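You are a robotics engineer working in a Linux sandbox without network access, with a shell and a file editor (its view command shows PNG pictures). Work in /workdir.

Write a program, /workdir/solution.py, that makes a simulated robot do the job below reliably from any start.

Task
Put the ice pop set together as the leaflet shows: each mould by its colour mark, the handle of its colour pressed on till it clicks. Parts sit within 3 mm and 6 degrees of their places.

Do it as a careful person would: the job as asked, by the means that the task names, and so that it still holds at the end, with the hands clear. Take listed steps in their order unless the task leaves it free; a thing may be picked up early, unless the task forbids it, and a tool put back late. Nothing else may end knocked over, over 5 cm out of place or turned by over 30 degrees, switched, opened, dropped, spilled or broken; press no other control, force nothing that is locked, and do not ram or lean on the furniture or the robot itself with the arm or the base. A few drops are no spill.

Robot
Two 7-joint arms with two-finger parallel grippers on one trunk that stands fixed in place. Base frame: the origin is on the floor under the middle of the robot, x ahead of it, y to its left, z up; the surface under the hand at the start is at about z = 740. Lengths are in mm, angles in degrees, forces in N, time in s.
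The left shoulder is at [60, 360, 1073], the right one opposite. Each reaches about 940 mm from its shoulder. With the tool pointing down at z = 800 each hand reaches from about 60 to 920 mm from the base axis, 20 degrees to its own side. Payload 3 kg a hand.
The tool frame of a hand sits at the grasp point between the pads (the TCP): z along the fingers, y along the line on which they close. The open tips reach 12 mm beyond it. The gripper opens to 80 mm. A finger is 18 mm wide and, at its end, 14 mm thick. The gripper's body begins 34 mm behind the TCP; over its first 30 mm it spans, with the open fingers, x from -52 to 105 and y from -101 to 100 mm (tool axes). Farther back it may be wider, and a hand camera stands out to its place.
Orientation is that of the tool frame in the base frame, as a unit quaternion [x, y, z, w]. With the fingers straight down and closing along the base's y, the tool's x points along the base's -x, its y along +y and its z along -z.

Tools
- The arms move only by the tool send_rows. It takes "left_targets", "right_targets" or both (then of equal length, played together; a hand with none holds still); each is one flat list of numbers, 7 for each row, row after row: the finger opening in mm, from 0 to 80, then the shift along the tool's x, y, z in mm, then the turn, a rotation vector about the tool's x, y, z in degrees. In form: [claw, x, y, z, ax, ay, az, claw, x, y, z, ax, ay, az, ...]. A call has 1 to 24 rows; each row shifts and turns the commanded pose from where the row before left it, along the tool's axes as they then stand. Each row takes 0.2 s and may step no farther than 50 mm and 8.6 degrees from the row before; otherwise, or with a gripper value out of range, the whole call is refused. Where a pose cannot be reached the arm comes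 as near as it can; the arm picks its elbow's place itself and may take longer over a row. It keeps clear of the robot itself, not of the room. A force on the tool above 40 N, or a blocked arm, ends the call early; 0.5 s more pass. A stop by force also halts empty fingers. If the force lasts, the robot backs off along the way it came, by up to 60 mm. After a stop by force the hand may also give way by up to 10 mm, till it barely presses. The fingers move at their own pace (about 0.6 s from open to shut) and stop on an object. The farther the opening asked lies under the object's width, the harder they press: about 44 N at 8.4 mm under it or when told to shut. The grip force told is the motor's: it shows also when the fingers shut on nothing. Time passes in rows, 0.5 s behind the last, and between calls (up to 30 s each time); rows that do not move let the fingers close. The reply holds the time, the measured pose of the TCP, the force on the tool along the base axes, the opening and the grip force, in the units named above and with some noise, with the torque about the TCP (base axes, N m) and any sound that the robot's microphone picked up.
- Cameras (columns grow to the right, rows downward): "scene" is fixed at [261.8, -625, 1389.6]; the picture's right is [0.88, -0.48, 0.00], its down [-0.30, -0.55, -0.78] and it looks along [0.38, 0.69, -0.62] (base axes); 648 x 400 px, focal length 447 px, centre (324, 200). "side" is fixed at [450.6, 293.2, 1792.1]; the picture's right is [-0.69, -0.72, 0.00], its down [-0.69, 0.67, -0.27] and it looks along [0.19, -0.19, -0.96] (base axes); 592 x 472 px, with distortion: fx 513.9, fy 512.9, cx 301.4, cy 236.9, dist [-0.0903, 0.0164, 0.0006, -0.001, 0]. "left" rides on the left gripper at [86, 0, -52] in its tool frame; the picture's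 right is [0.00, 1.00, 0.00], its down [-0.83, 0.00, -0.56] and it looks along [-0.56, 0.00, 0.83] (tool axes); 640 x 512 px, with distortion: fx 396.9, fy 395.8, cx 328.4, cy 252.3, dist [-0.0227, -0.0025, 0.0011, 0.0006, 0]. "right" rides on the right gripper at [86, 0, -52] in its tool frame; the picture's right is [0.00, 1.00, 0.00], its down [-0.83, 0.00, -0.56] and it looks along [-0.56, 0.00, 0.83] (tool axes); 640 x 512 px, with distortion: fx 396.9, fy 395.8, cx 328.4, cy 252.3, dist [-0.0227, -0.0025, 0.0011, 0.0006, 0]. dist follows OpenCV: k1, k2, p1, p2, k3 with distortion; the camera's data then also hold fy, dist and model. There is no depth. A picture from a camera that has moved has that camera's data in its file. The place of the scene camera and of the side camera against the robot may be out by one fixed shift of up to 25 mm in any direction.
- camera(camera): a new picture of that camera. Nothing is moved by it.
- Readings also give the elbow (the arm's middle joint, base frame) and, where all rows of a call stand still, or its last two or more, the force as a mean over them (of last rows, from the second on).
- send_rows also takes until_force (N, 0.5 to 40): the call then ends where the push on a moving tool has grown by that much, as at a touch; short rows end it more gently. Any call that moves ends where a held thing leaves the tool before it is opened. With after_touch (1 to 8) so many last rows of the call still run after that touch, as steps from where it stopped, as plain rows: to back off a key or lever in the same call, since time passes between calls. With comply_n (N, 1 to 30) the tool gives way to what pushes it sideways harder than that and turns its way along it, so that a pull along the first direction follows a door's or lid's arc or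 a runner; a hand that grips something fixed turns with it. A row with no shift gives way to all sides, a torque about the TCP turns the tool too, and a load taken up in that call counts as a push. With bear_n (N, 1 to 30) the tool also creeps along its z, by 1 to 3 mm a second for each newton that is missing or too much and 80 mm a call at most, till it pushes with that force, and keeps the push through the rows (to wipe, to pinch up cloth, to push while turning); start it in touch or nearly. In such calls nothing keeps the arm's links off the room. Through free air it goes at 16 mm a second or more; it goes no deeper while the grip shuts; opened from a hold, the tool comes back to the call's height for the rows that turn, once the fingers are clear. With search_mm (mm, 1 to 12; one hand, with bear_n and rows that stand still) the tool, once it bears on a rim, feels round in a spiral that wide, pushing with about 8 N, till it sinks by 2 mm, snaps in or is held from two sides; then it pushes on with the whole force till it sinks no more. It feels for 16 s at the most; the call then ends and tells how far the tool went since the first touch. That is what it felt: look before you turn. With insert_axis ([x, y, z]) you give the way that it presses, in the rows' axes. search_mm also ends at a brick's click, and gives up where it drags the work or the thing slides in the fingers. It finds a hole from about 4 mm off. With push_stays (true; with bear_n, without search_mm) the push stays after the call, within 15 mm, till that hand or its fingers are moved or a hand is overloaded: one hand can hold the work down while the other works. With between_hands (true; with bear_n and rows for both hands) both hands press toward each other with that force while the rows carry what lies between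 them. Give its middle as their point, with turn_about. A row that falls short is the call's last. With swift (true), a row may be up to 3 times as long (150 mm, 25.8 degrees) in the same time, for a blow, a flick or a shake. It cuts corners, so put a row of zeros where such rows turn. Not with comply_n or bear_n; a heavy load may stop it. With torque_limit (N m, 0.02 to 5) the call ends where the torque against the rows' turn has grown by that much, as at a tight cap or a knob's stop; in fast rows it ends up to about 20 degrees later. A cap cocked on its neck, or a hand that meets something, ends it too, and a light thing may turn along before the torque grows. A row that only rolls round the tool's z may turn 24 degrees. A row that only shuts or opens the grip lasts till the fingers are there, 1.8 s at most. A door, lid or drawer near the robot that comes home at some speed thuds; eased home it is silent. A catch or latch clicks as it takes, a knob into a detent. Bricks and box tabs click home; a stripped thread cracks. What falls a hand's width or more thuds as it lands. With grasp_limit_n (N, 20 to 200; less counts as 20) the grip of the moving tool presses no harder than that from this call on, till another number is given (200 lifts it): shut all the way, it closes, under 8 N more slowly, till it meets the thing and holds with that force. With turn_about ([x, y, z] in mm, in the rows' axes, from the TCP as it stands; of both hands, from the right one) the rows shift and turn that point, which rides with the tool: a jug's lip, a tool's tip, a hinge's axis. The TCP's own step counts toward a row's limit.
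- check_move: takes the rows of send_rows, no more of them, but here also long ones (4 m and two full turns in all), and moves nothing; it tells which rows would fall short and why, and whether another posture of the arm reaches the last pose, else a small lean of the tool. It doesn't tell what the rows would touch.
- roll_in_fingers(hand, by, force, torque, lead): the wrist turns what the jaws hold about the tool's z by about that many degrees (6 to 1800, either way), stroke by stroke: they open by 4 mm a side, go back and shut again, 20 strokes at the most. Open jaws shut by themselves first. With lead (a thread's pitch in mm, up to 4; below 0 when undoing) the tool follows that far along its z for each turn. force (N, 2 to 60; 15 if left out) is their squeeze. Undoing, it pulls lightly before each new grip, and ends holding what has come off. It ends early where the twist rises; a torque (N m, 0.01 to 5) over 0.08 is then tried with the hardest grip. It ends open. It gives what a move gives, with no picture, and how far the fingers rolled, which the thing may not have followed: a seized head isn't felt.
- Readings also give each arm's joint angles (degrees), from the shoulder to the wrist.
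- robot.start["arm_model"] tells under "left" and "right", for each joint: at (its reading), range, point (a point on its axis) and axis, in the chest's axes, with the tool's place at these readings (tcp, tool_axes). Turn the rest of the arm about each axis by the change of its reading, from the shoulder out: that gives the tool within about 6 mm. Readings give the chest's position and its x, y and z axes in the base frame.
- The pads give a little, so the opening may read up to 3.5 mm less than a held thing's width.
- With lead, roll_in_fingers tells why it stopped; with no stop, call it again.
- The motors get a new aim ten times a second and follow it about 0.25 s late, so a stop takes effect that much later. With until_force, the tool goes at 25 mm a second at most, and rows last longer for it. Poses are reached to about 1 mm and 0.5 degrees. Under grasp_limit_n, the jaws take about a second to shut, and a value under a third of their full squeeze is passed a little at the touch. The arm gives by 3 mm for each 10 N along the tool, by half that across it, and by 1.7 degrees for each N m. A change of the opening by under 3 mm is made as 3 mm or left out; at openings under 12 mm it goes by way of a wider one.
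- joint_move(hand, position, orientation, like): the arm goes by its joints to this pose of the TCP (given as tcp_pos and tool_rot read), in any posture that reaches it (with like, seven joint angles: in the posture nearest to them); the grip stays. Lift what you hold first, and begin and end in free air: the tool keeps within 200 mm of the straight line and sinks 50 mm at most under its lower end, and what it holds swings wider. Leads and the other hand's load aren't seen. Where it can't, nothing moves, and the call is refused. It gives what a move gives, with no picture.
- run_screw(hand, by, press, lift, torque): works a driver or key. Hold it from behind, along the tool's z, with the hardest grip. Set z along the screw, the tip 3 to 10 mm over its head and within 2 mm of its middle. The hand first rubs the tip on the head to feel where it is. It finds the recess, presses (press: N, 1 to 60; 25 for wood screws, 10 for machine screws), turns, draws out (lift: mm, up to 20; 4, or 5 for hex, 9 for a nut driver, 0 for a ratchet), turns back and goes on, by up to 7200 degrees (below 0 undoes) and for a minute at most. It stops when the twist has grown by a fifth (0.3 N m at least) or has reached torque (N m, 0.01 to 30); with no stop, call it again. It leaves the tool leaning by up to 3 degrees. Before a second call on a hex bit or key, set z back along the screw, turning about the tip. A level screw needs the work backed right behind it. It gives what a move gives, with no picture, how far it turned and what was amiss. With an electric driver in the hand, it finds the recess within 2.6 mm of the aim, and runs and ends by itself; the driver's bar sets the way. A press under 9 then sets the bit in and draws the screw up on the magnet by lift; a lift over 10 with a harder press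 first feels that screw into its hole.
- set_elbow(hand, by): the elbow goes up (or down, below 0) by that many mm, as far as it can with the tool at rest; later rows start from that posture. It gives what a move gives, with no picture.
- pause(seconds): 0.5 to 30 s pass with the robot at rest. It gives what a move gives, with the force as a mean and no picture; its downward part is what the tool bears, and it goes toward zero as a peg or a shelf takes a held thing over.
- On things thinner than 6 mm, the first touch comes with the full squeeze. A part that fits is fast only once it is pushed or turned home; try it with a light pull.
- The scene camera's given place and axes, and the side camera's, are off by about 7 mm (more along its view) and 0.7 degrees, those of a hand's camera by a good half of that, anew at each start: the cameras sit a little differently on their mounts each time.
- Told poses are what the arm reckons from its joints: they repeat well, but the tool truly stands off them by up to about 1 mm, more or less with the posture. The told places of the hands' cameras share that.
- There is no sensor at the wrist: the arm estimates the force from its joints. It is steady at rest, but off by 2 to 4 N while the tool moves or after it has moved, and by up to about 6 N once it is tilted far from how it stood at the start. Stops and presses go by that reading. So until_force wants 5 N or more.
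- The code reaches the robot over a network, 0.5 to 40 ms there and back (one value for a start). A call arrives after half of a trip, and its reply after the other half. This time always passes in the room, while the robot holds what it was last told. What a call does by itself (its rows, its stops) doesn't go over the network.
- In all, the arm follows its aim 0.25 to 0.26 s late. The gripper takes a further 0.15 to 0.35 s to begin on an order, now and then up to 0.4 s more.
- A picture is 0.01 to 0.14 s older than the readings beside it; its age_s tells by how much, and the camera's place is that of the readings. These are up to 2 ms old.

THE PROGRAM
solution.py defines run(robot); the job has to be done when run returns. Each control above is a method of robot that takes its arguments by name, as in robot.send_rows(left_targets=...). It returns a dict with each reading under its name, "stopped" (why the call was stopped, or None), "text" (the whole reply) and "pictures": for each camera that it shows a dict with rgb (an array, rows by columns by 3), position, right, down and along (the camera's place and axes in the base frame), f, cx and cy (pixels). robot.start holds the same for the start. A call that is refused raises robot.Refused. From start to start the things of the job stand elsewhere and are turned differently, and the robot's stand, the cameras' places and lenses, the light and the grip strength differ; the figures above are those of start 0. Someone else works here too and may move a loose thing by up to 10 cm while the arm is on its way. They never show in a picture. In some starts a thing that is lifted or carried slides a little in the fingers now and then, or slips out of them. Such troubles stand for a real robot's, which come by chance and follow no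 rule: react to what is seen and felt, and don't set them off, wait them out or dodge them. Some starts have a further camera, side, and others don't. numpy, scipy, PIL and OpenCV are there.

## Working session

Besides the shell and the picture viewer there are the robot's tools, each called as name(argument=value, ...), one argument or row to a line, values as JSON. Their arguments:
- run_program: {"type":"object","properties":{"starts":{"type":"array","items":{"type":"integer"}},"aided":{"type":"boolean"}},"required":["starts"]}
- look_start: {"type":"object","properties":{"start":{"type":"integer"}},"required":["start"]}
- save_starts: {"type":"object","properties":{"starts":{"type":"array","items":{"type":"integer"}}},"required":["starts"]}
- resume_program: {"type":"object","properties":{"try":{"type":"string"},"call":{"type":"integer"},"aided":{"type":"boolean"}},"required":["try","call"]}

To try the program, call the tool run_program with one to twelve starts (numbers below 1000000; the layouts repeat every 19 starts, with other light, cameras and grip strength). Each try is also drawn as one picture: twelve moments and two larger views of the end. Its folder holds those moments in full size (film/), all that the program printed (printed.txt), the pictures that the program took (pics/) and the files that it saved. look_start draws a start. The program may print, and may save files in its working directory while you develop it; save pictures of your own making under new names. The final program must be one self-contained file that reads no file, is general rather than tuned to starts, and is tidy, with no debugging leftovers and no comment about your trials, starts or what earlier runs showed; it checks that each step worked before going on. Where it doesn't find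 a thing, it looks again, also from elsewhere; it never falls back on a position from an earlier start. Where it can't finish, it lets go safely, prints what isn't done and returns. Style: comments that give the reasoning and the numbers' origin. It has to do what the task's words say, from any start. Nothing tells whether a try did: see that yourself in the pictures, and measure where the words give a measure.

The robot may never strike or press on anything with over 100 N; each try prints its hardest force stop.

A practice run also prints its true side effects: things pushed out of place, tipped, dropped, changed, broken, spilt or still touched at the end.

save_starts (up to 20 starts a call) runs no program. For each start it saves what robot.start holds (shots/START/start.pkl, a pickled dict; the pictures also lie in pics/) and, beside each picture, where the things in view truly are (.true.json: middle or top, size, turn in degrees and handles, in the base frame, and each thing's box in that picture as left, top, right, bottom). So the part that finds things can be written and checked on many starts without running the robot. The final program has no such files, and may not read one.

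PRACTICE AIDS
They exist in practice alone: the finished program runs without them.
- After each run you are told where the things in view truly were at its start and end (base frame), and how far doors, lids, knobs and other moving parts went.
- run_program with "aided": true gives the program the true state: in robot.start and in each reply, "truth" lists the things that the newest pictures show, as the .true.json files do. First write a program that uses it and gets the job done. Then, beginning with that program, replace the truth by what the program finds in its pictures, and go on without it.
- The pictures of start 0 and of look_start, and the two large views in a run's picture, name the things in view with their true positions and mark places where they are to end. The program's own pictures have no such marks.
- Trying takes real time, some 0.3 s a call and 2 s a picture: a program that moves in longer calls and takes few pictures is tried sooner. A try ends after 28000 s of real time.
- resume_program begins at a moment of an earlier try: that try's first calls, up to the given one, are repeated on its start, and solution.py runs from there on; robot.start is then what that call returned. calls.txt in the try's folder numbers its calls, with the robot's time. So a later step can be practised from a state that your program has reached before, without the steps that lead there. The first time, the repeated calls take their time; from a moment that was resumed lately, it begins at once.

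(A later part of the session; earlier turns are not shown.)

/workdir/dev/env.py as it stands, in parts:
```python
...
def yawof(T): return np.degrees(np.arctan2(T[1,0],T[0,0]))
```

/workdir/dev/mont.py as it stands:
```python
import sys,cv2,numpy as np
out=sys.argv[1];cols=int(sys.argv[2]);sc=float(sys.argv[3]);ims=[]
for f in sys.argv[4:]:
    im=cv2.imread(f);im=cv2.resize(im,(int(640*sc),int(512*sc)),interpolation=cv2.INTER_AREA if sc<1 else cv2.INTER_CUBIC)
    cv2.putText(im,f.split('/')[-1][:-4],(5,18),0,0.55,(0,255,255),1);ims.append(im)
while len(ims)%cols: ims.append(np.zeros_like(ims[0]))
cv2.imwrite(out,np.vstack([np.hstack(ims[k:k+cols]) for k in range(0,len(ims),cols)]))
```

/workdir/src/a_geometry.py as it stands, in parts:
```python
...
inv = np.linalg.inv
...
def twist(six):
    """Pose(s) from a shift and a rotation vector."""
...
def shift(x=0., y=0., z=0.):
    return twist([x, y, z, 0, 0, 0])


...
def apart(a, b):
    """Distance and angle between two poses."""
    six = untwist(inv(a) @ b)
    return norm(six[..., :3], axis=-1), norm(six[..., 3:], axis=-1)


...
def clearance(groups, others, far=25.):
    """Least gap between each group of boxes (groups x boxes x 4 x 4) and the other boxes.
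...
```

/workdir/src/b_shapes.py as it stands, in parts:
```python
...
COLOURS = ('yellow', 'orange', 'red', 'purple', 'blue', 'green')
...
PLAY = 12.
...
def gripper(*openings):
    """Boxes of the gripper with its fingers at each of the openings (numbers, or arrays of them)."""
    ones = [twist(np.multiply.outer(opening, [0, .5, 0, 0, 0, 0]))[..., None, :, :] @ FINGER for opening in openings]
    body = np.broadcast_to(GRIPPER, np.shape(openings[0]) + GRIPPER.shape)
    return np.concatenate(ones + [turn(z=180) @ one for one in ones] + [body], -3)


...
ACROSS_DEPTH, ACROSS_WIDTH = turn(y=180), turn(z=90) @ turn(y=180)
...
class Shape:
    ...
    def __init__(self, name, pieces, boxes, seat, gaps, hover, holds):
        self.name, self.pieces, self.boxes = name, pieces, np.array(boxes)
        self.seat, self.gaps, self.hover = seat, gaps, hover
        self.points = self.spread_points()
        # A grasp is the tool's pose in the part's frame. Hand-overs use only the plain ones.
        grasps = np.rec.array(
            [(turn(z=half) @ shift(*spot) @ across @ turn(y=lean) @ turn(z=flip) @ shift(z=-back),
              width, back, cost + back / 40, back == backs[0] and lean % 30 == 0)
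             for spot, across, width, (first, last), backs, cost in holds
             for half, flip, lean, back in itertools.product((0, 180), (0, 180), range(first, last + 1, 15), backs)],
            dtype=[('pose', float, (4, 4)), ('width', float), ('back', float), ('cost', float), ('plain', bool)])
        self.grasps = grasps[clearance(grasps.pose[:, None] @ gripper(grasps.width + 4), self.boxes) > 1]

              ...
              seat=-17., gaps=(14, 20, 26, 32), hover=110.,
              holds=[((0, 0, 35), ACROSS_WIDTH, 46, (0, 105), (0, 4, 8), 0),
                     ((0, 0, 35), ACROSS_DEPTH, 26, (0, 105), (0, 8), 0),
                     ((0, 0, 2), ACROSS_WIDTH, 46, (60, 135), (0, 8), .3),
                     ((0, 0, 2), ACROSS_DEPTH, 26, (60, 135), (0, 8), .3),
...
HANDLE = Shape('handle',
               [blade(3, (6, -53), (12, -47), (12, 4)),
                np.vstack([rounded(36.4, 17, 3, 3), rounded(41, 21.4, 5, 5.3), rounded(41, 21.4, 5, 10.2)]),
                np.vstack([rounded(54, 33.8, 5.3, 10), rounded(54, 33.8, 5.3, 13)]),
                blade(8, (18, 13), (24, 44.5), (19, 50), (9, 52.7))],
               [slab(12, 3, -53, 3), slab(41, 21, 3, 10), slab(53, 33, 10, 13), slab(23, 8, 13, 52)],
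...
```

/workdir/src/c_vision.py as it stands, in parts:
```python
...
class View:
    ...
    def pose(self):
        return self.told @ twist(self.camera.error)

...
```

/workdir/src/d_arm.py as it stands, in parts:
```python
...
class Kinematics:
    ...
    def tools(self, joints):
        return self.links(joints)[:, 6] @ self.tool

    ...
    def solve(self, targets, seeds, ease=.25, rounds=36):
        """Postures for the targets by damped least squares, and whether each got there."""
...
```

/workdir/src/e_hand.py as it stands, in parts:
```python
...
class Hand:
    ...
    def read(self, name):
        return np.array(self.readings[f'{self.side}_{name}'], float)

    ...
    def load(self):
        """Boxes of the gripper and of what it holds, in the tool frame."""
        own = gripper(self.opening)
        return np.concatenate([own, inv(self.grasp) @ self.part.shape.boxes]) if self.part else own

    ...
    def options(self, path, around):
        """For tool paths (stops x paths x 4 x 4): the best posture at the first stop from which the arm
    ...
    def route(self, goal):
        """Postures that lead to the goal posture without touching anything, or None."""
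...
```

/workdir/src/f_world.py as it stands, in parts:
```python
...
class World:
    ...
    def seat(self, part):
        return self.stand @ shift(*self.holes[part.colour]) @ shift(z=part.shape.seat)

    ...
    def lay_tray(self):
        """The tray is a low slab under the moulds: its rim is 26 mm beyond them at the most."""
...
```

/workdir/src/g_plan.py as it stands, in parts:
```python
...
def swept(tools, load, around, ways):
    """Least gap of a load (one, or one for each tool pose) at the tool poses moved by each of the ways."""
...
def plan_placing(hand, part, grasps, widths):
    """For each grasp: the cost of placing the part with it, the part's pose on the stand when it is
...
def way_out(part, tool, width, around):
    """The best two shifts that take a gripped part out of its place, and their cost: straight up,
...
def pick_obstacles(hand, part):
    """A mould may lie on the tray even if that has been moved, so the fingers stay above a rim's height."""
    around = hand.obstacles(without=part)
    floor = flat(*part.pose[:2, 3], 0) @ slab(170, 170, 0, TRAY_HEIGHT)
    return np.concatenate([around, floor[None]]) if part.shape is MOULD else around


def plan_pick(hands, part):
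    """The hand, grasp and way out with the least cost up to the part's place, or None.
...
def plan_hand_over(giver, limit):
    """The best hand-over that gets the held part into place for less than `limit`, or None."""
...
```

```bash
cd /workdir && sed -i 's/gripper(grasps.width + 4), self.boxes) > 1\]/gripper(grasps.width + 4), self.boxes) > .5]/' src/b_shapes.py && cat > dev/t5.py <<'E'
exec(open('dev/env.py').read())
fix=pickle.load(open('my/fix.pkl','rb'));leaf=pickle.load(open('my/leaf.pkl','rb'));PP={**pickle.load(open('my/parts0.pkl','rb')),**pickle.load(open('my/parts1.pkl','rb'))}
class Mock:
    class Refused(Exception): pass
def setq(h,q):
    T=h.arm.tools(q[None])[0];h.readings.update({h.side+'_joint angles':q,h.side+'_tcp_pos':T[:3,3],h.side+'_tool_rot':Rotation.from_matrix(T[:3,:3]).as_quat()})
def setw(h,w): h.readings[h.side+'_gripper_width']=w
def go(h,q,tag):
    r=h.route(q)
    if r is None: print('   NO ROUTE',tag,h.side)
    setq(h,q)
def mv(h,T):
    q,ok=h.arm.solve(T[None],h.joints[None],ease=0);setq(h,q[0])
    if not ok[0]: print('   line unreachable')
def desc(g,w): return 'w%.0f z%.0f lean%.0f'%(w,g[2,3],np.degrees(np.arccos(np.clip(-g[2,2],-1,1))))
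for f in sorted(fix)[int(sys.argv[1])::int(sys.argv[2])]:
    r=Mock();r.start=pickle.load(open(f,'rb'))['start'];job=Job(r);w=job.world
    w.stand,w.drainer,_,w.holes=fix[f];w.leaflet=leaf[f];w.unseen=[]
    for p in w.parts: p.pose=PP[f][p.colour,p.shape.name]
    w.lay_tray()
    for h in job.hands: setq(h,h.home_posture)
    print(f,w.stand[:2,3],yawof(w.stand).round())
    for p in w.parts:
        t=time.time();pl=plan_pick(job.hands,p)
        if pl is None: print(' ',p,'NO PICK');p.pose=None;continue
        h=pl.hand;go(h.other,h.other.home_posture,'park');setw(h,pl.opening);go(h,pl.posture,'pick');T=p.pose@pl.grasp
        s='%-14s tilt%3.0f c%.1f %s[%s sk%.0f out%s]'%(p,0,0,'','',0,'') if 0 else f'{str(p):14} tilt{np.degrees(np.arccos(p.pose[2,2])):3.0f} c{pl.cost:.1f} {h.side[0].upper()}[{desc(pl.square,pl.width)} sk{apart(pl.square,pl.grasp)[1]:.0f} out{pl.way_out[0][:3,3].round()}]'
        mv(h,T);mv(h,pl.way_out[1]@T);h.part,h.grasp,p.pose=p,pl.square,None;setw(h,pl.width)
        for k in range(6):
            (cost,),(rel,),(q,)=plan_placing(h,p,h.grasp[None],np.array([h.opening]))
            m=plan_hand_over(h,cost) if cost>1.5 else None
            if m:
                o=h.other;go(o,o.home_posture,'park');go(h,m.holding,'give');setw(o,m.take.width+PLAY);go(o,m.coming,'take');mv(o,m.pose@m.take.pose);mv(h,h.pose@shift(z=-55))
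                setw(o,m.take.width);o.part,o.grasp,h.part=p,m.take.pose,None;h=o;s+=f' -> {h.side[0].upper()}[{desc(h.grasp,h.opening)}]@{m.pose[2,3]:.0f}'
            elif np.isfinite(cost):
                go(h.other,h.other.home_posture,'park');go(h,q,'place');s+=f' place c{cost:.1f} gap{rel[2,3]-70-p.shape.seat:.0f}';break
            else: s+=' STUCK';break
        h.part=None;p.done=True;p.pose=w.seat(p);setw(h,80);print(' ',s,'t%.0f'%(time.time()-t),flush=True)
E
export OMP_NUM_THREADS=1 OPENBLAS_NUM_THREADS=1; (timeout 560 python dev/t5.py 0 2 > my/t0.txt 2>&1 & timeout 560 python dev/t5.py 1 2 > my/t1.txt 2>&1; wait); cat my/t0.txt my/t1.txt
```

```text
runs/005_start1/survey.pkl [666.6  47.8] 1.0
  yellow mould NO PICK
  orange mould NO PICK
  red mould      tilt 84 c1.9 L[w46 z37 lean75 sk0 out[ 0.  0. 55.]] place c0.7 gap26 t5
  purple mould   tilt 84 c1.4 L[w46 z35 lean90 sk0 out[ 0.  0. 55.]] place c0.3 gap14 t5
  blue mould NO PICK
  green mould NO PICK
  yellow handle  tilt  0 c0.8 R[w8 z37 lean0 sk0 out[-0.  0. 55.]] place c0.1 gap0 t16
  orange handle  tilt109 c2.3 R[w12 z-43 lean120 sk0 out[ 0.  0. 55.]] -> L[w8 z37 lean0]@860 place c0.2 gap0 t6
  red handle     tilt  0 c1.0 R[w8 z37 lean0 sk0 out[ 0.  0. 55.]] place c0.2 gap0 t3
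  purple handle  tilt106 c4.5 R[w10 z8 lean90 sk0 out[-22.  12.   5.]] -> L[w3 z-40 lean120]@860 -> R[w8 z37 lean0]@860 place c0.1 gap0 t10
  blue handle    tilt  0 c0.8 R[w8 z37 lean0 sk0 out[ 0.  0. 55.]] place c0.1 gap0 t4
  green handle   tilt  0 c0.9 L[w8 z37 lean15 sk0 out[-0.  0. 55.]] place c0.2 gap0 t3
runs/006_start15/survey.pkl [678.3  66.5] 9.0
  yellow mould   tilt 84 c2.7 L[w46 z37 lean75 sk15 out[ 0.  0. 55.]] place c0.9 gap26 t4
  orange mould   tilt 84 c1.7 L[w46 z37 lean75 sk0 out[ 0.  0. 55.]] place c0.8 gap26 t4
  red mould      tilt 84 c1.8 L[w46 z37 lean75 sk0 out[ 0.  0. 55.]] place c0.8 gap26 t3
  purple mould   tilt 83 c1.0 L[w46 z35 lean90 sk0 out[ 0.  0. 55.]] place c0.4 gap14 t4
  blue mould     tilt 85 c1.5 L[w46 z37 lean75 sk0 out[ 0.  0. 55.]] place c0.5 gap14 t3
  green mould    tilt 84 c1.7 L[w46 z35 lean90 sk0 out[ 0.  0. 55.]] place c0.6 gap14 t5
  yellow handle  tilt  0 c0.7 R[w8 z37 lean0 sk0 out[-0.  0. 55.]] place c0.1 gap0 t5
  orange handle  tilt  1 c0.7 R[w8 z37 lean0 sk0 out[-1. -0. 55.]] place c0.1 gap0 t5
  red handle     tilt  0 c0.8 R[w8 z37 lean15 sk0 out[ 0.  0. 55.]] place c0.2 gap0 t5
  purple handle  tilt 10 c0.3 R[w8 z37 lean0 sk0 out[ 0. 25.  5.]] place c0.1 gap-0 t6
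  blue handle    tilt  0 c0.8 R[w8 z37 lean0 sk0 out[ 0.  0. 55.]] place c0.1 gap0 t3
  green handle   tilt106 c2.1 R[w12 z-43 lean120 sk0 out[-42. -32.  16.]] -> L[w8 z37 lean0]@860 place c0.1 gap0 t8
runs/006_start18/survey.pkl [664.6  95.6] 48.0
  yellow mould   tilt 84 c3.6 L[w46 z35 lean90 sk0 out[ 0.  0. 55.]] -> R[w46 z2 lean120]@860 -> L[w26 z35 lean0]@860 place c0.1 gap14 t19
  orange mould NO PICK
  red mould NO PICK
  purple mould   tilt 83 c1.7 L[w46 z35 lean90 sk0 out[ 0.  0. 55.]] place c1.1 gap14 t4
  blue mould     tilt 82 c2.8 L[w46 z37 lean75 sk15 out[ 0.  0. 55.]] place c0.9 gap14 t4
  green mould    tilt 84 c1.8 L[w46 z37 lean75 sk0 out[ 0.  0. 55.]] place c0.8 gap14 t8
  yellow handle  tilt  0 c0.7 R[w8 z37 lean0 sk0 out[ 0.  0. 55.]] place c0.1 gap0 t5
  orange handle  tilt104 c2.1 R[w12 z-40 lean120 sk0 out[-22.  12.   5.]] -> L[w8 z37 lean0]@860 place c0.1 gap0 t8
  red handle     tilt  1 c1.1 R[w8 z37 lean15 sk0 out[ 0.  0. 55.]] place c0.3 gap0 t2
  purple handle  tilt106 c3.5 L[w12 z-12 lean75 sk0 out[-52.  30.   5.]] -> R[w23 z35 lean0]@860 place c0.1 gap0 t5
  blue handle    tilt  0 c0.7 R[w8 z37 lean0 sk0 out[ 0.  0. 55.]] place c0.1 gap0 t3
  green handle   tilt  0 c0.8 R[w8 z37 lean15 sk0 out[ 0.  0. 55.]] place c0.2 gap0 t3
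runs/006_start4/survey.pkl [699.1 110.2] 66.0
  yellow mould NO PICK
  orange mould NO PICK
  red mould NO PICK
  purple mould NO PICK
  blue mould NO PICK
  green mould NO PICK
  yellow handle  tilt  1 c1.3 R[w8 z37 lean15 sk0 out[ 0.  0. 55.]] place c0.4 gap-0 t3
  orange handle  tilt106 c2.6 R[w12 z-43 lean120 sk0 out[-52. -30.   5.]] -> L[w8 z37 lean0]@860 place c0.2 gap-0 t6
  red handle     tilt106 c2.4 R[w12 z-42 lean105 sk0 out[ 0.  0. 55.]] -> L[w8 z37 lean0]@860 place c0.2 gap-0 t5
  purple handle  tilt109 c1.8 R[w12 z-43 lean120 sk0 out[ 0.  0. 55.]] -> L[w8 z37 lean0]@860 place c0.1 gap-0 t4
  blue handle    tilt  1 c1.0 R[w8 z37 lean15 sk0 out[ 0.  0. 55.]] place c0.2 gap-0 t2
  green handle   tilt  1 c0.8 R[w8 z37 lean0 sk0 out[ 0.  0. 55.]] place c0.1 gap-0 t2
runs/006_start7/survey.pkl [636.5  66. ] 141.0
  yellow mould NO PICK
  orange mould NO PICK
  red mould      tilt 84 c3.6 L[w46 z35 lean90 sk0 out[ 0.  0. 55.]] -> R[w46 z2 lean120]@860 -> L[w26 z35 lean0]@860 place c0.1 gap14 t16
  purple mould   tilt 84 c1.8 L[w46 z35 lean90 sk0 out[ 0.  0. 55.]] place c0.7 gap26 t4
  blue mould     tilt 84 c1.6 L[w46 z37 lean75 sk0 out[ 0.  0. 55.]] place c0.5 gap20 t4
  green mould NO PICK
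  yellow handle  tilt  6 c0.5 R[w8 z37 lean0 sk0 out[ 0. 25.  5.]] place c0.1 gap-0 t3
  orange handle  tilt110 c3.7 R[w23 z33 lean105 sk0 out[-4. -5. 55.]] -> L[w3 z-40 lean150]@860 -> R[w8 z37 lean0]@860 place c0.2 gap0 t8
  red handle     tilt108 c2.8 R[w12 z-43 lean120 sk0 out[ 13. -22.   5.]] -> L[w8 z37 lean0]@860 place c0.1 gap-0 t5
  purple handle  tilt  1 c0.8 R[w8 z37 lean0 sk0 out[ 0.  0. 55.]] place c0.1 gap-0 t4
  blue handle    tilt  0 c0.7 R[w8 z37 lean0 sk0 out[ 0.  0. 55.]] place c0.1 gap0 t3
  green handle   tilt110 c3.6 R[w12 z-14 lean90 sk15 out[ 0.  0. 55.]] -> L[w8 z37 lean0]@860 place c0.1 gap-0 t4
runs/006_start9/survey.pkl [629.  106.3] 25.0
  yellow mould NO PICK
  orange mould NO PICK
  red mould NO PICK
  purple mould   tilt 84 c1.5 L[w46 z35 lean90 sk0 out[ 0.  0. 55.]] place c0.5 gap14 t3
  blue mould NO PICK
  green mould    tilt 84 c1.5 L[w46 z35 lean90 sk0 out[ 0.  0. 55.]] place c0.4 gap14 t3
  yellow handle  tilt  1 c0.8 R[w8 z37 lean0 sk0 out[ 0.  0. 55.]] place c0.1 gap0 t2
  orange handle  tilt  2 c0.4 R[w8 z37 lean0 sk0 out[ -0. -25.   5.]] place c0.1 gap0 t3
  red handle     tilt  0 c1.0 R[w8 z37 lean15 sk0 out[ 0.  0. 55.]] place c0.2 gap0 t2
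  purple handle  tilt109 c2.9 L[w12 z-43 lean120 sk15 out[ 0.  0. 55.]] -> R[w8 z37 lean0]@860 place c0.1 gap0 t5
  blue handle    tilt  0 c0.9 R[w8 z37 lean0 sk0 out[ 0.  0. 55.]] place c0.1 gap0 t3
  green handle   tilt 99 c2.1 R[w12 z-14 lean105 sk0 out[-53. -10.   9.]] -> L[w8 z37 lean0]@860 place c0.1 gap0 t5
runs/006_start12/survey.pkl [600.7 101.7] 151.0
  yellow mould NO PICK
  orange mould NO PICK
  red mould NO PICK
  purple mould   tilt 84 c1.0 L[w46 z35 lean90 sk0 out[ 0.  0. 55.]] place c0.2 gap14 t4
  blue mould NO PICK
  green mould    tilt 84 c1.2 L[w46 z35 lean90 sk0 out[ 0.  0. 55.]] place c0.3 gap14 t4
  yellow handle  tilt  1 c0.8 R[w8 z37 lean0 sk0 out[ 0.  0. 55.]] place c0.1 gap0 t17
  orange handle  tilt  0 c0.5 R[w8 z37 lean0 sk0 out[ -0. -25.   5.]] place c0.1 gap0 t4
  red handle     tilt  0 c0.7 R[w8 z37 lean0 sk0 out[ 0.  0. 55.]] place c0.1 gap0 t4
  purple handle  tilt106 c3.7 R[w23 z33 lean105 sk0 out[ 0.  0. 55.]] -> L[w12 z-14 lean120]@860 -> R[w8 z37 lean0]@860 place c0.2 gap0 t10
  blue handle    tilt  1 c0.8 R[w8 z37 lean0 sk0 out[ 0.  0. 55.]] place c0.1 gap0 t3
  green handle   tilt110 c4.9 L[w10 z8 lean90 sk0 out[-12.  22.   5.]] -> R[w3 z-40 lean120]@860 -> L[w8 z37 lean0]@920 place c0.1 gap0 t9
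runs/006_start17/survey.pkl [641.6 101. ] 8.0
  yellow mould NO PICK
  orange mould NO PICK
  red mould NO PICK
  purple mould   tilt 84 c1.2 L[w46 z35 lean90 sk0 out[ 0.  0. 55.]] place c0.4 gap14 t4
  blue mould NO PICK
  green mould    tilt 83 c1.4 L[w46 z35 lean90 sk0 out[ 0.  0. 55.]] place c0.3 gap14 t6
  yellow handle  tilt  1 c0.8 R[w8 z37 lean0 sk0 out[ 0.  0. 55.]] place c0.1 gap0 t5
  orange handle  tilt106 c3.1 R[w12 z-44 lean135 sk15 out[ 0.  0. 55.]] -> L[w8 z37 lean0]@860 place c0.1 gap0 t9
  red handle     tilt106 c4.3 R[w23 z33 lean105 sk0 out[ 1. -1. 55.]] -> L[w3 z-40 lean150]@860 -> R[w8 z37 lean0]@920 place c0.4 gap0 t13
  purple handle  tilt106 c4.3 R[w10 z8 lean90 sk15 out[-8. 11. 53.]] -> L[w3 z-40 lean120]@860 -> R[w8 z37 lean0]@860 place c0.1 gap0 t10
  blue handle    tilt  0 c0.8 R[w8 z37 lean0 sk0 out[ 0.  0. 55.]] place c0.1 gap0 t4
  green handle   tilt109 c5.8 R[w10 z8 lean90 sk15 out[-18.  -9.  51.]] -> L[w3 z-40 lean120]@860 -> R[w23 z35 lean30]@860 place c0.5 gap0 t12
runs/006_start2/survey.pkl [639.2  98.7] 3.0
  yellow mould   tilt 84 c2.0 L[w46 z35 lean90 sk0 out[ 0.  0. 55.]] place c0.8 gap26 t5
  orange mould NO PICK
  red mould NO PICK
  purple mould NO PICK
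  blue mould NO PICK
  green mould NO PICK
  yellow handle  tilt  1 c0.7 R[w8 z37 lean0 sk0 out[ 0.  0. 55.]] place c0.1 gap0 t3
  orange handle  tilt  0 c0.8 R[w8 z37 lean0 sk0 out[ 0.  0. 55.]] place c0.1 gap0 t3
  red handle     tilt  0 c0.9 R[w8 z37 lean0 sk0 out[ 0.  0. 55.]] place c0.2 gap0 t3
  purple handle NO PICK
  blue handle    tilt  1 c0.8 R[w8 z37 lean0 sk0 out[ 0.  0. 55.]] place c0.2 gap0 t3
  green handle   tilt106 c4.6 R[w10 z8 lean90 sk0 out[ 0.  0. 55.]] -> L[w12 z-40 lean150]@860 -> R[w8 z37 lean30]@860 place c0.5 gap0 t10
runs/006_start6/survey.pkl [690.  130.2] 24.0
  yellow mould NO PICK
  orange mould NO PICK
  red mould NO PICK
  purple mould   tilt 84 c1.9 L[w46 z37 lean75 sk0 out[ 0.  0. 55.]] place c0.8 gap26 t3
  blue mould NO PICK
  green mould NO PICK
  yellow handle  tilt  1 c1.4 R[w8 z37 lean30 sk0 out[ 0.  0. 55.]] place c0.5 gap0 t3
  orange handle  tilt102 c1.9 R[w12 z-40 lean120 sk0 out[-16.   8.  52.]] -> L[w8 z37 lean0]@860 place c0.1 gap0 t5
  red handle     tilt113 c1.5 R[w3 z-27 lean120 sk0 out[ 0.  0. 55.]] -> L[w8 z37 lean0]@860 place c0.1 gap-0 t5
  purple handle  tilt106 c3.9 L[w23 z33 lean105 sk0 out[ 0.  0. 55.]] -> R[w12 z-14 lean120]@860 -> L[w8 z37 lean0]@860 place c0.1 gap0 t8
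  blue handle    tilt  0 c1.0 R[w8 z37 lean15 sk0 out[ 0.  0. 55.]] place c0.2 gap0 t3
  green handle   tilt  1 c0.8 R[w8 z37 lean0 sk0 out[ 0.  0. 55.]] place c0.1 gap0 t3
runs/006_start8/survey.pkl [678.4 136. ] 43.0
  yellow mould NO PICK
  orange mould NO PICK
  red mould NO PICK
  purple mould NO PICK
  blue mould NO PICK
  green mould NO PICK
  yellow handle  tilt  1 c0.7 R[w8 z37 lean0 sk0 out[ 0.  0. 55.]] place c0.1 gap0 t3
  orange handle  tilt106 c2.5 R[w12 z-43 lean120 sk15 out[ 0.  0. 55.]] -> L[w8 z37 lean0]@860 place c0.1 gap0 t4
  red handle     tilt106 c4.1 R[w12 z-43 lean120 sk30 out[ 0.  0. 55.]] -> L[w8 z37 lean0]@860 place c0.2 gap0 t4
  purple handle  tilt106 c1.9 R[w12 z-27 lean120 sk0 out[-52.  -7.  16.]] -> L[w8 z37 lean0]@860 place c0.1 gap0 t6
  blue handle    tilt  0 c0.9 R[w8 z37 lean15 sk0 out[ 0.  0. 55.]] place c0.2 gap0 t3
  green handle   tilt  1 c0.9 L[w8 z37 lean15 sk0 out[ 0.  0. 55.]] place c0.2 gap0 t2
```

```bash
cd /workdir && python - <<'E'
s=open('src/b_shapes.py').read()
s=s.replace("""((0, 0, 35), ACROSS_WIDTH, 46, (0, 105), (0, 4, 8), 0),""","""((0, 0, 34), ACROSS_WIDTH, 46, (0, 105), (0, 8, 11, 14), 0),""")
s=s.replace("""((0, 0, 2), ACROSS_WIDTH, 46, (60, 135), (0, 8), .3),""","""((0, 0, 2), ACROSS_WIDTH, 46, (60, 135), (0, 10, 15), .3),""")
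open('src/b_shapes.py','w').write(s)
E
python dev/mont.py my/a.png 3 1 $(ls runs/006_start2/pics/*right.png | sed -n 2,4p) $(ls runs/006_start17/pics/*right.png | sed -n 2,4p)
```

```text
(no output)
```

View /workdir/my/a.png

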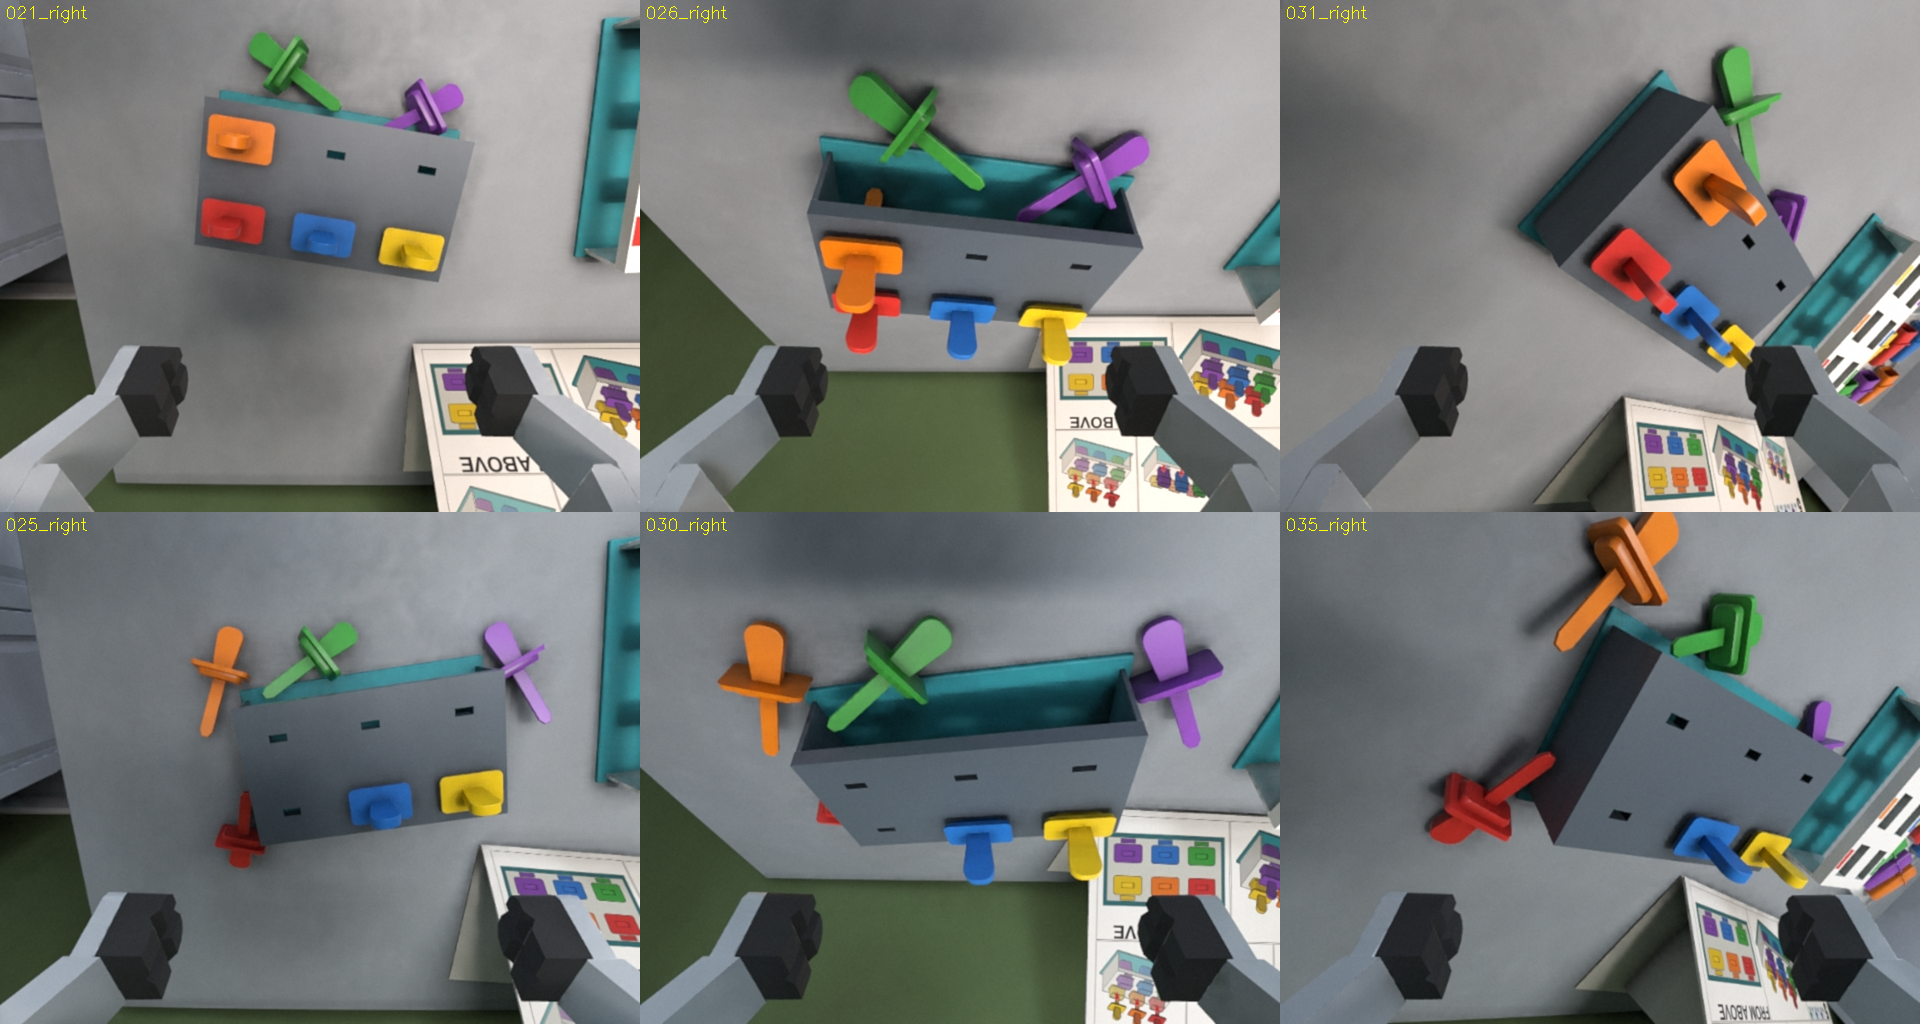

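```bash
cd /workdir && cat > dev/t6.py <<'E'
src=open('dev/t5.py').read();exec(src[:src.index('for f in sorted')])
f=[f for f in fix if f'start{sys.argv[1]}/' in f][0]
r=Mock();r.start=pickle.load(open(f,'rb'))['start'];job=Job(r);w=job.world
w.stand,w.drainer,_,w.holes=fix[f];w.leaflet=leaf[f];w.unseen=[]
for p in w.parts: p.pose=PP[f][p.colour,p.shape.name]
w.lay_tray()
part=w.parts[6+COLOURS.index(sys.argv[2])]
for p in w.parts[:w.parts.index(part)]: p.pose=w.seat(p)
print(inv(w.drainer)@part.pose)
listed=HANDLE.grasps;hand=job.right
index, skew = np.transpose(list(itertools.product(range(len(listed)), (0, 15, -15, 30, -30))))
back = twist(np.outer(listed.back[index], [0, 0, 1, 0, 0, 0]))
grasps = listed.pose[index] @ back @ twist(np.outer(skew, [0, 0, 0, 1, 0, 0])) @ inv(back)
widths, tools = listed.width[index], part.pose @ grasps
openings = widths + PLAY + .4 * np.abs(skew)
around=pick_obstacles(hand,part)
own=swept(grasps, gripper(openings), part.shape.boxes, BACKWARDS);room=swept(tools, gripper(widths, openings), around, BACKWARDS)
for k in np.argsort(-np.minimum(own,room))[:24]:
    B=tools[k]@gripper(openings[k]);c=np.array([clearance(B[:,None],around[j:j+1]) for j in range(len(around))]);j,i=np.unravel_index(c.argmin(),c.shape)
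    print(desc(listed.pose[index[k]],widths[k]),'back',listed.back[index[k]],'skew',skew[k],'own %.1f room %.1f'%(own[k],room[k]),'box',i,'obst',j,'z',tools[k][:3,2].round(1),'IK',[h.options([tools[k:k+1]@shift(z=-55),tools[k:k+1]],around)[1].round(1)[0] for h in job.hands][1],way_out(part,tools[k],widths[k],around)[1].__round__(1) if room[k]>0 else '')
E
python dev/t6.py 2 purple
```

```text
[[-0.6  0.2  0.8 68.1]
 [ 0.8  0.3  0.5 81.4]
 [-0.2  0.9 -0.3 22.9]
 [ 0.   0.   0.   1. ]]
w10 z8 lean90 back 6.0 skew 0 own 2.5 room 0.8 box 0 obst 0 z [ 0.3 -0.2 -0.9] IK 0.2 0.4
w10 z8 lean90 back 6.0 skew 0 own 2.5 room 0.8 box 3 obst 0 z [ 0.3 -0.2 -0.9] IK 0.3 0.4
w10 z8 lean90 back 6.0 skew 0 own 1.3 room -0.9 box 0 obst 0 z [ 0.5 -0.1 -0.9] IK 0.3 
w10 z8 lean90 back 6.0 skew 0 own 1.3 room -0.9 box 3 obst 0 z [ 0.5 -0.1 -0.9] IK 0.4 
w23 z35 lean90 back 8.0 skew 0 own 6.0 room -1.0 box 3 obst 0 z [ 0.3 -0.2 -0.9] IK 0.5 
w23 z35 lean90 back 8.0 skew 0 own 6.0 room -1.0 box 0 obst 0 z [ 0.3 -0.2 -0.9] IK 0.2 
w10 z8 lean90 back 3.0 skew 0 own 2.5 room -2.0 box 3 obst 0 z [ 0.3 -0.2 -0.9] IK 0.3 
w10 z8 lean90 back 3.0 skew 0 own 2.5 room -2.0 box 0 obst 0 z [ 0.3 -0.2 -0.9] IK 0.2 
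w10 z8 lean90 back 6.0 skew 0 own 0.7 room -2.0 box 3 obst 0 z [ 0.7  0.  -0.7] IK 0.7 
w23 z37 lean75 back 8.0 skew 0 own 6.0 room -2.5 box 3 obst 0 z [ 0.4 -0.4 -0.8] IK 0.7 
w23 z37 lean75 back 8.0 skew 0 own 6.0 room -2.5 box 0 obst 0 z [ 0.4 -0.4 -0.8] IK 0.2 
w23 z35 lean90 back 8.0 skew 15 own 8.4 room -2.9 box 0 obst 14 z [ 0.1 -0.4 -0.9] IK 0.4 
w23 z35 lean90 back 8.0 skew -15 own 8.4 room -2.9 box 3 obst 14 z [ 0.1 -0.4 -0.9] IK 0.1 
w10 z8 lean90 back 6.0 skew 15 own 2.5 room -3.2 box 6 obst 19 z [ 0.2 -0.  -1. ] IK 0.4 
w10 z8 lean90 back 6.0 skew -15 own 2.5 room -3.2 box 6 obst 19 z [ 0.2 -0.  -1. ] IK 0.1 
w10 z8 lean90 back 3.0 skew 0 own 1.1 room -3.5 box 0 obst 0 z [ 0.5 -0.1 -0.9] IK 0.3 
w10 z8 lean90 back 3.0 skew 0 own 1.1 room -3.5 box 3 obst 0 z [ 0.5 -0.1 -0.9] IK 0.4 
w23 z39 lean60 back 8.0 skew 0 own 6.0 room -3.5 box 0 obst 0 z [ 0.5 -0.6 -0.6] IK inf 
w23 z35 lean90 back 5.0 skew 0 own 6.0 room -3.7 box 0 obst 0 z [ 0.3 -0.2 -0.9] IK 0.2 
w23 z35 lean90 back 5.0 skew 0 own 6.0 room -3.7 box 3 obst 0 z [ 0.3 -0.2 -0.9] IK 0.5 
w23 z37 lean75 back 8.0 skew 15 own 7.7 room -4.0 box 0 obst 14 z [ 0.2 -0.6 -0.8] IK inf 
w23 z37 lean75 back 8.0 skew -15 own 7.7 room -4.0 box 3 obst 14 z [ 0.2 -0.6 -0.8] IK 0.1 
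w23 z36 lean75 back 5.0 skew 0 own 6.0 room -4.9 box 0 obst 0 z [ 0.4 -0.4 -0.8] IK 0.2 
w23 z36 lean75 back 5.0 skew 0 own 6.0 room -4.9 box 3 obst 0 z [ 0.4 -0.4 -0.8] IK 0.7 
```

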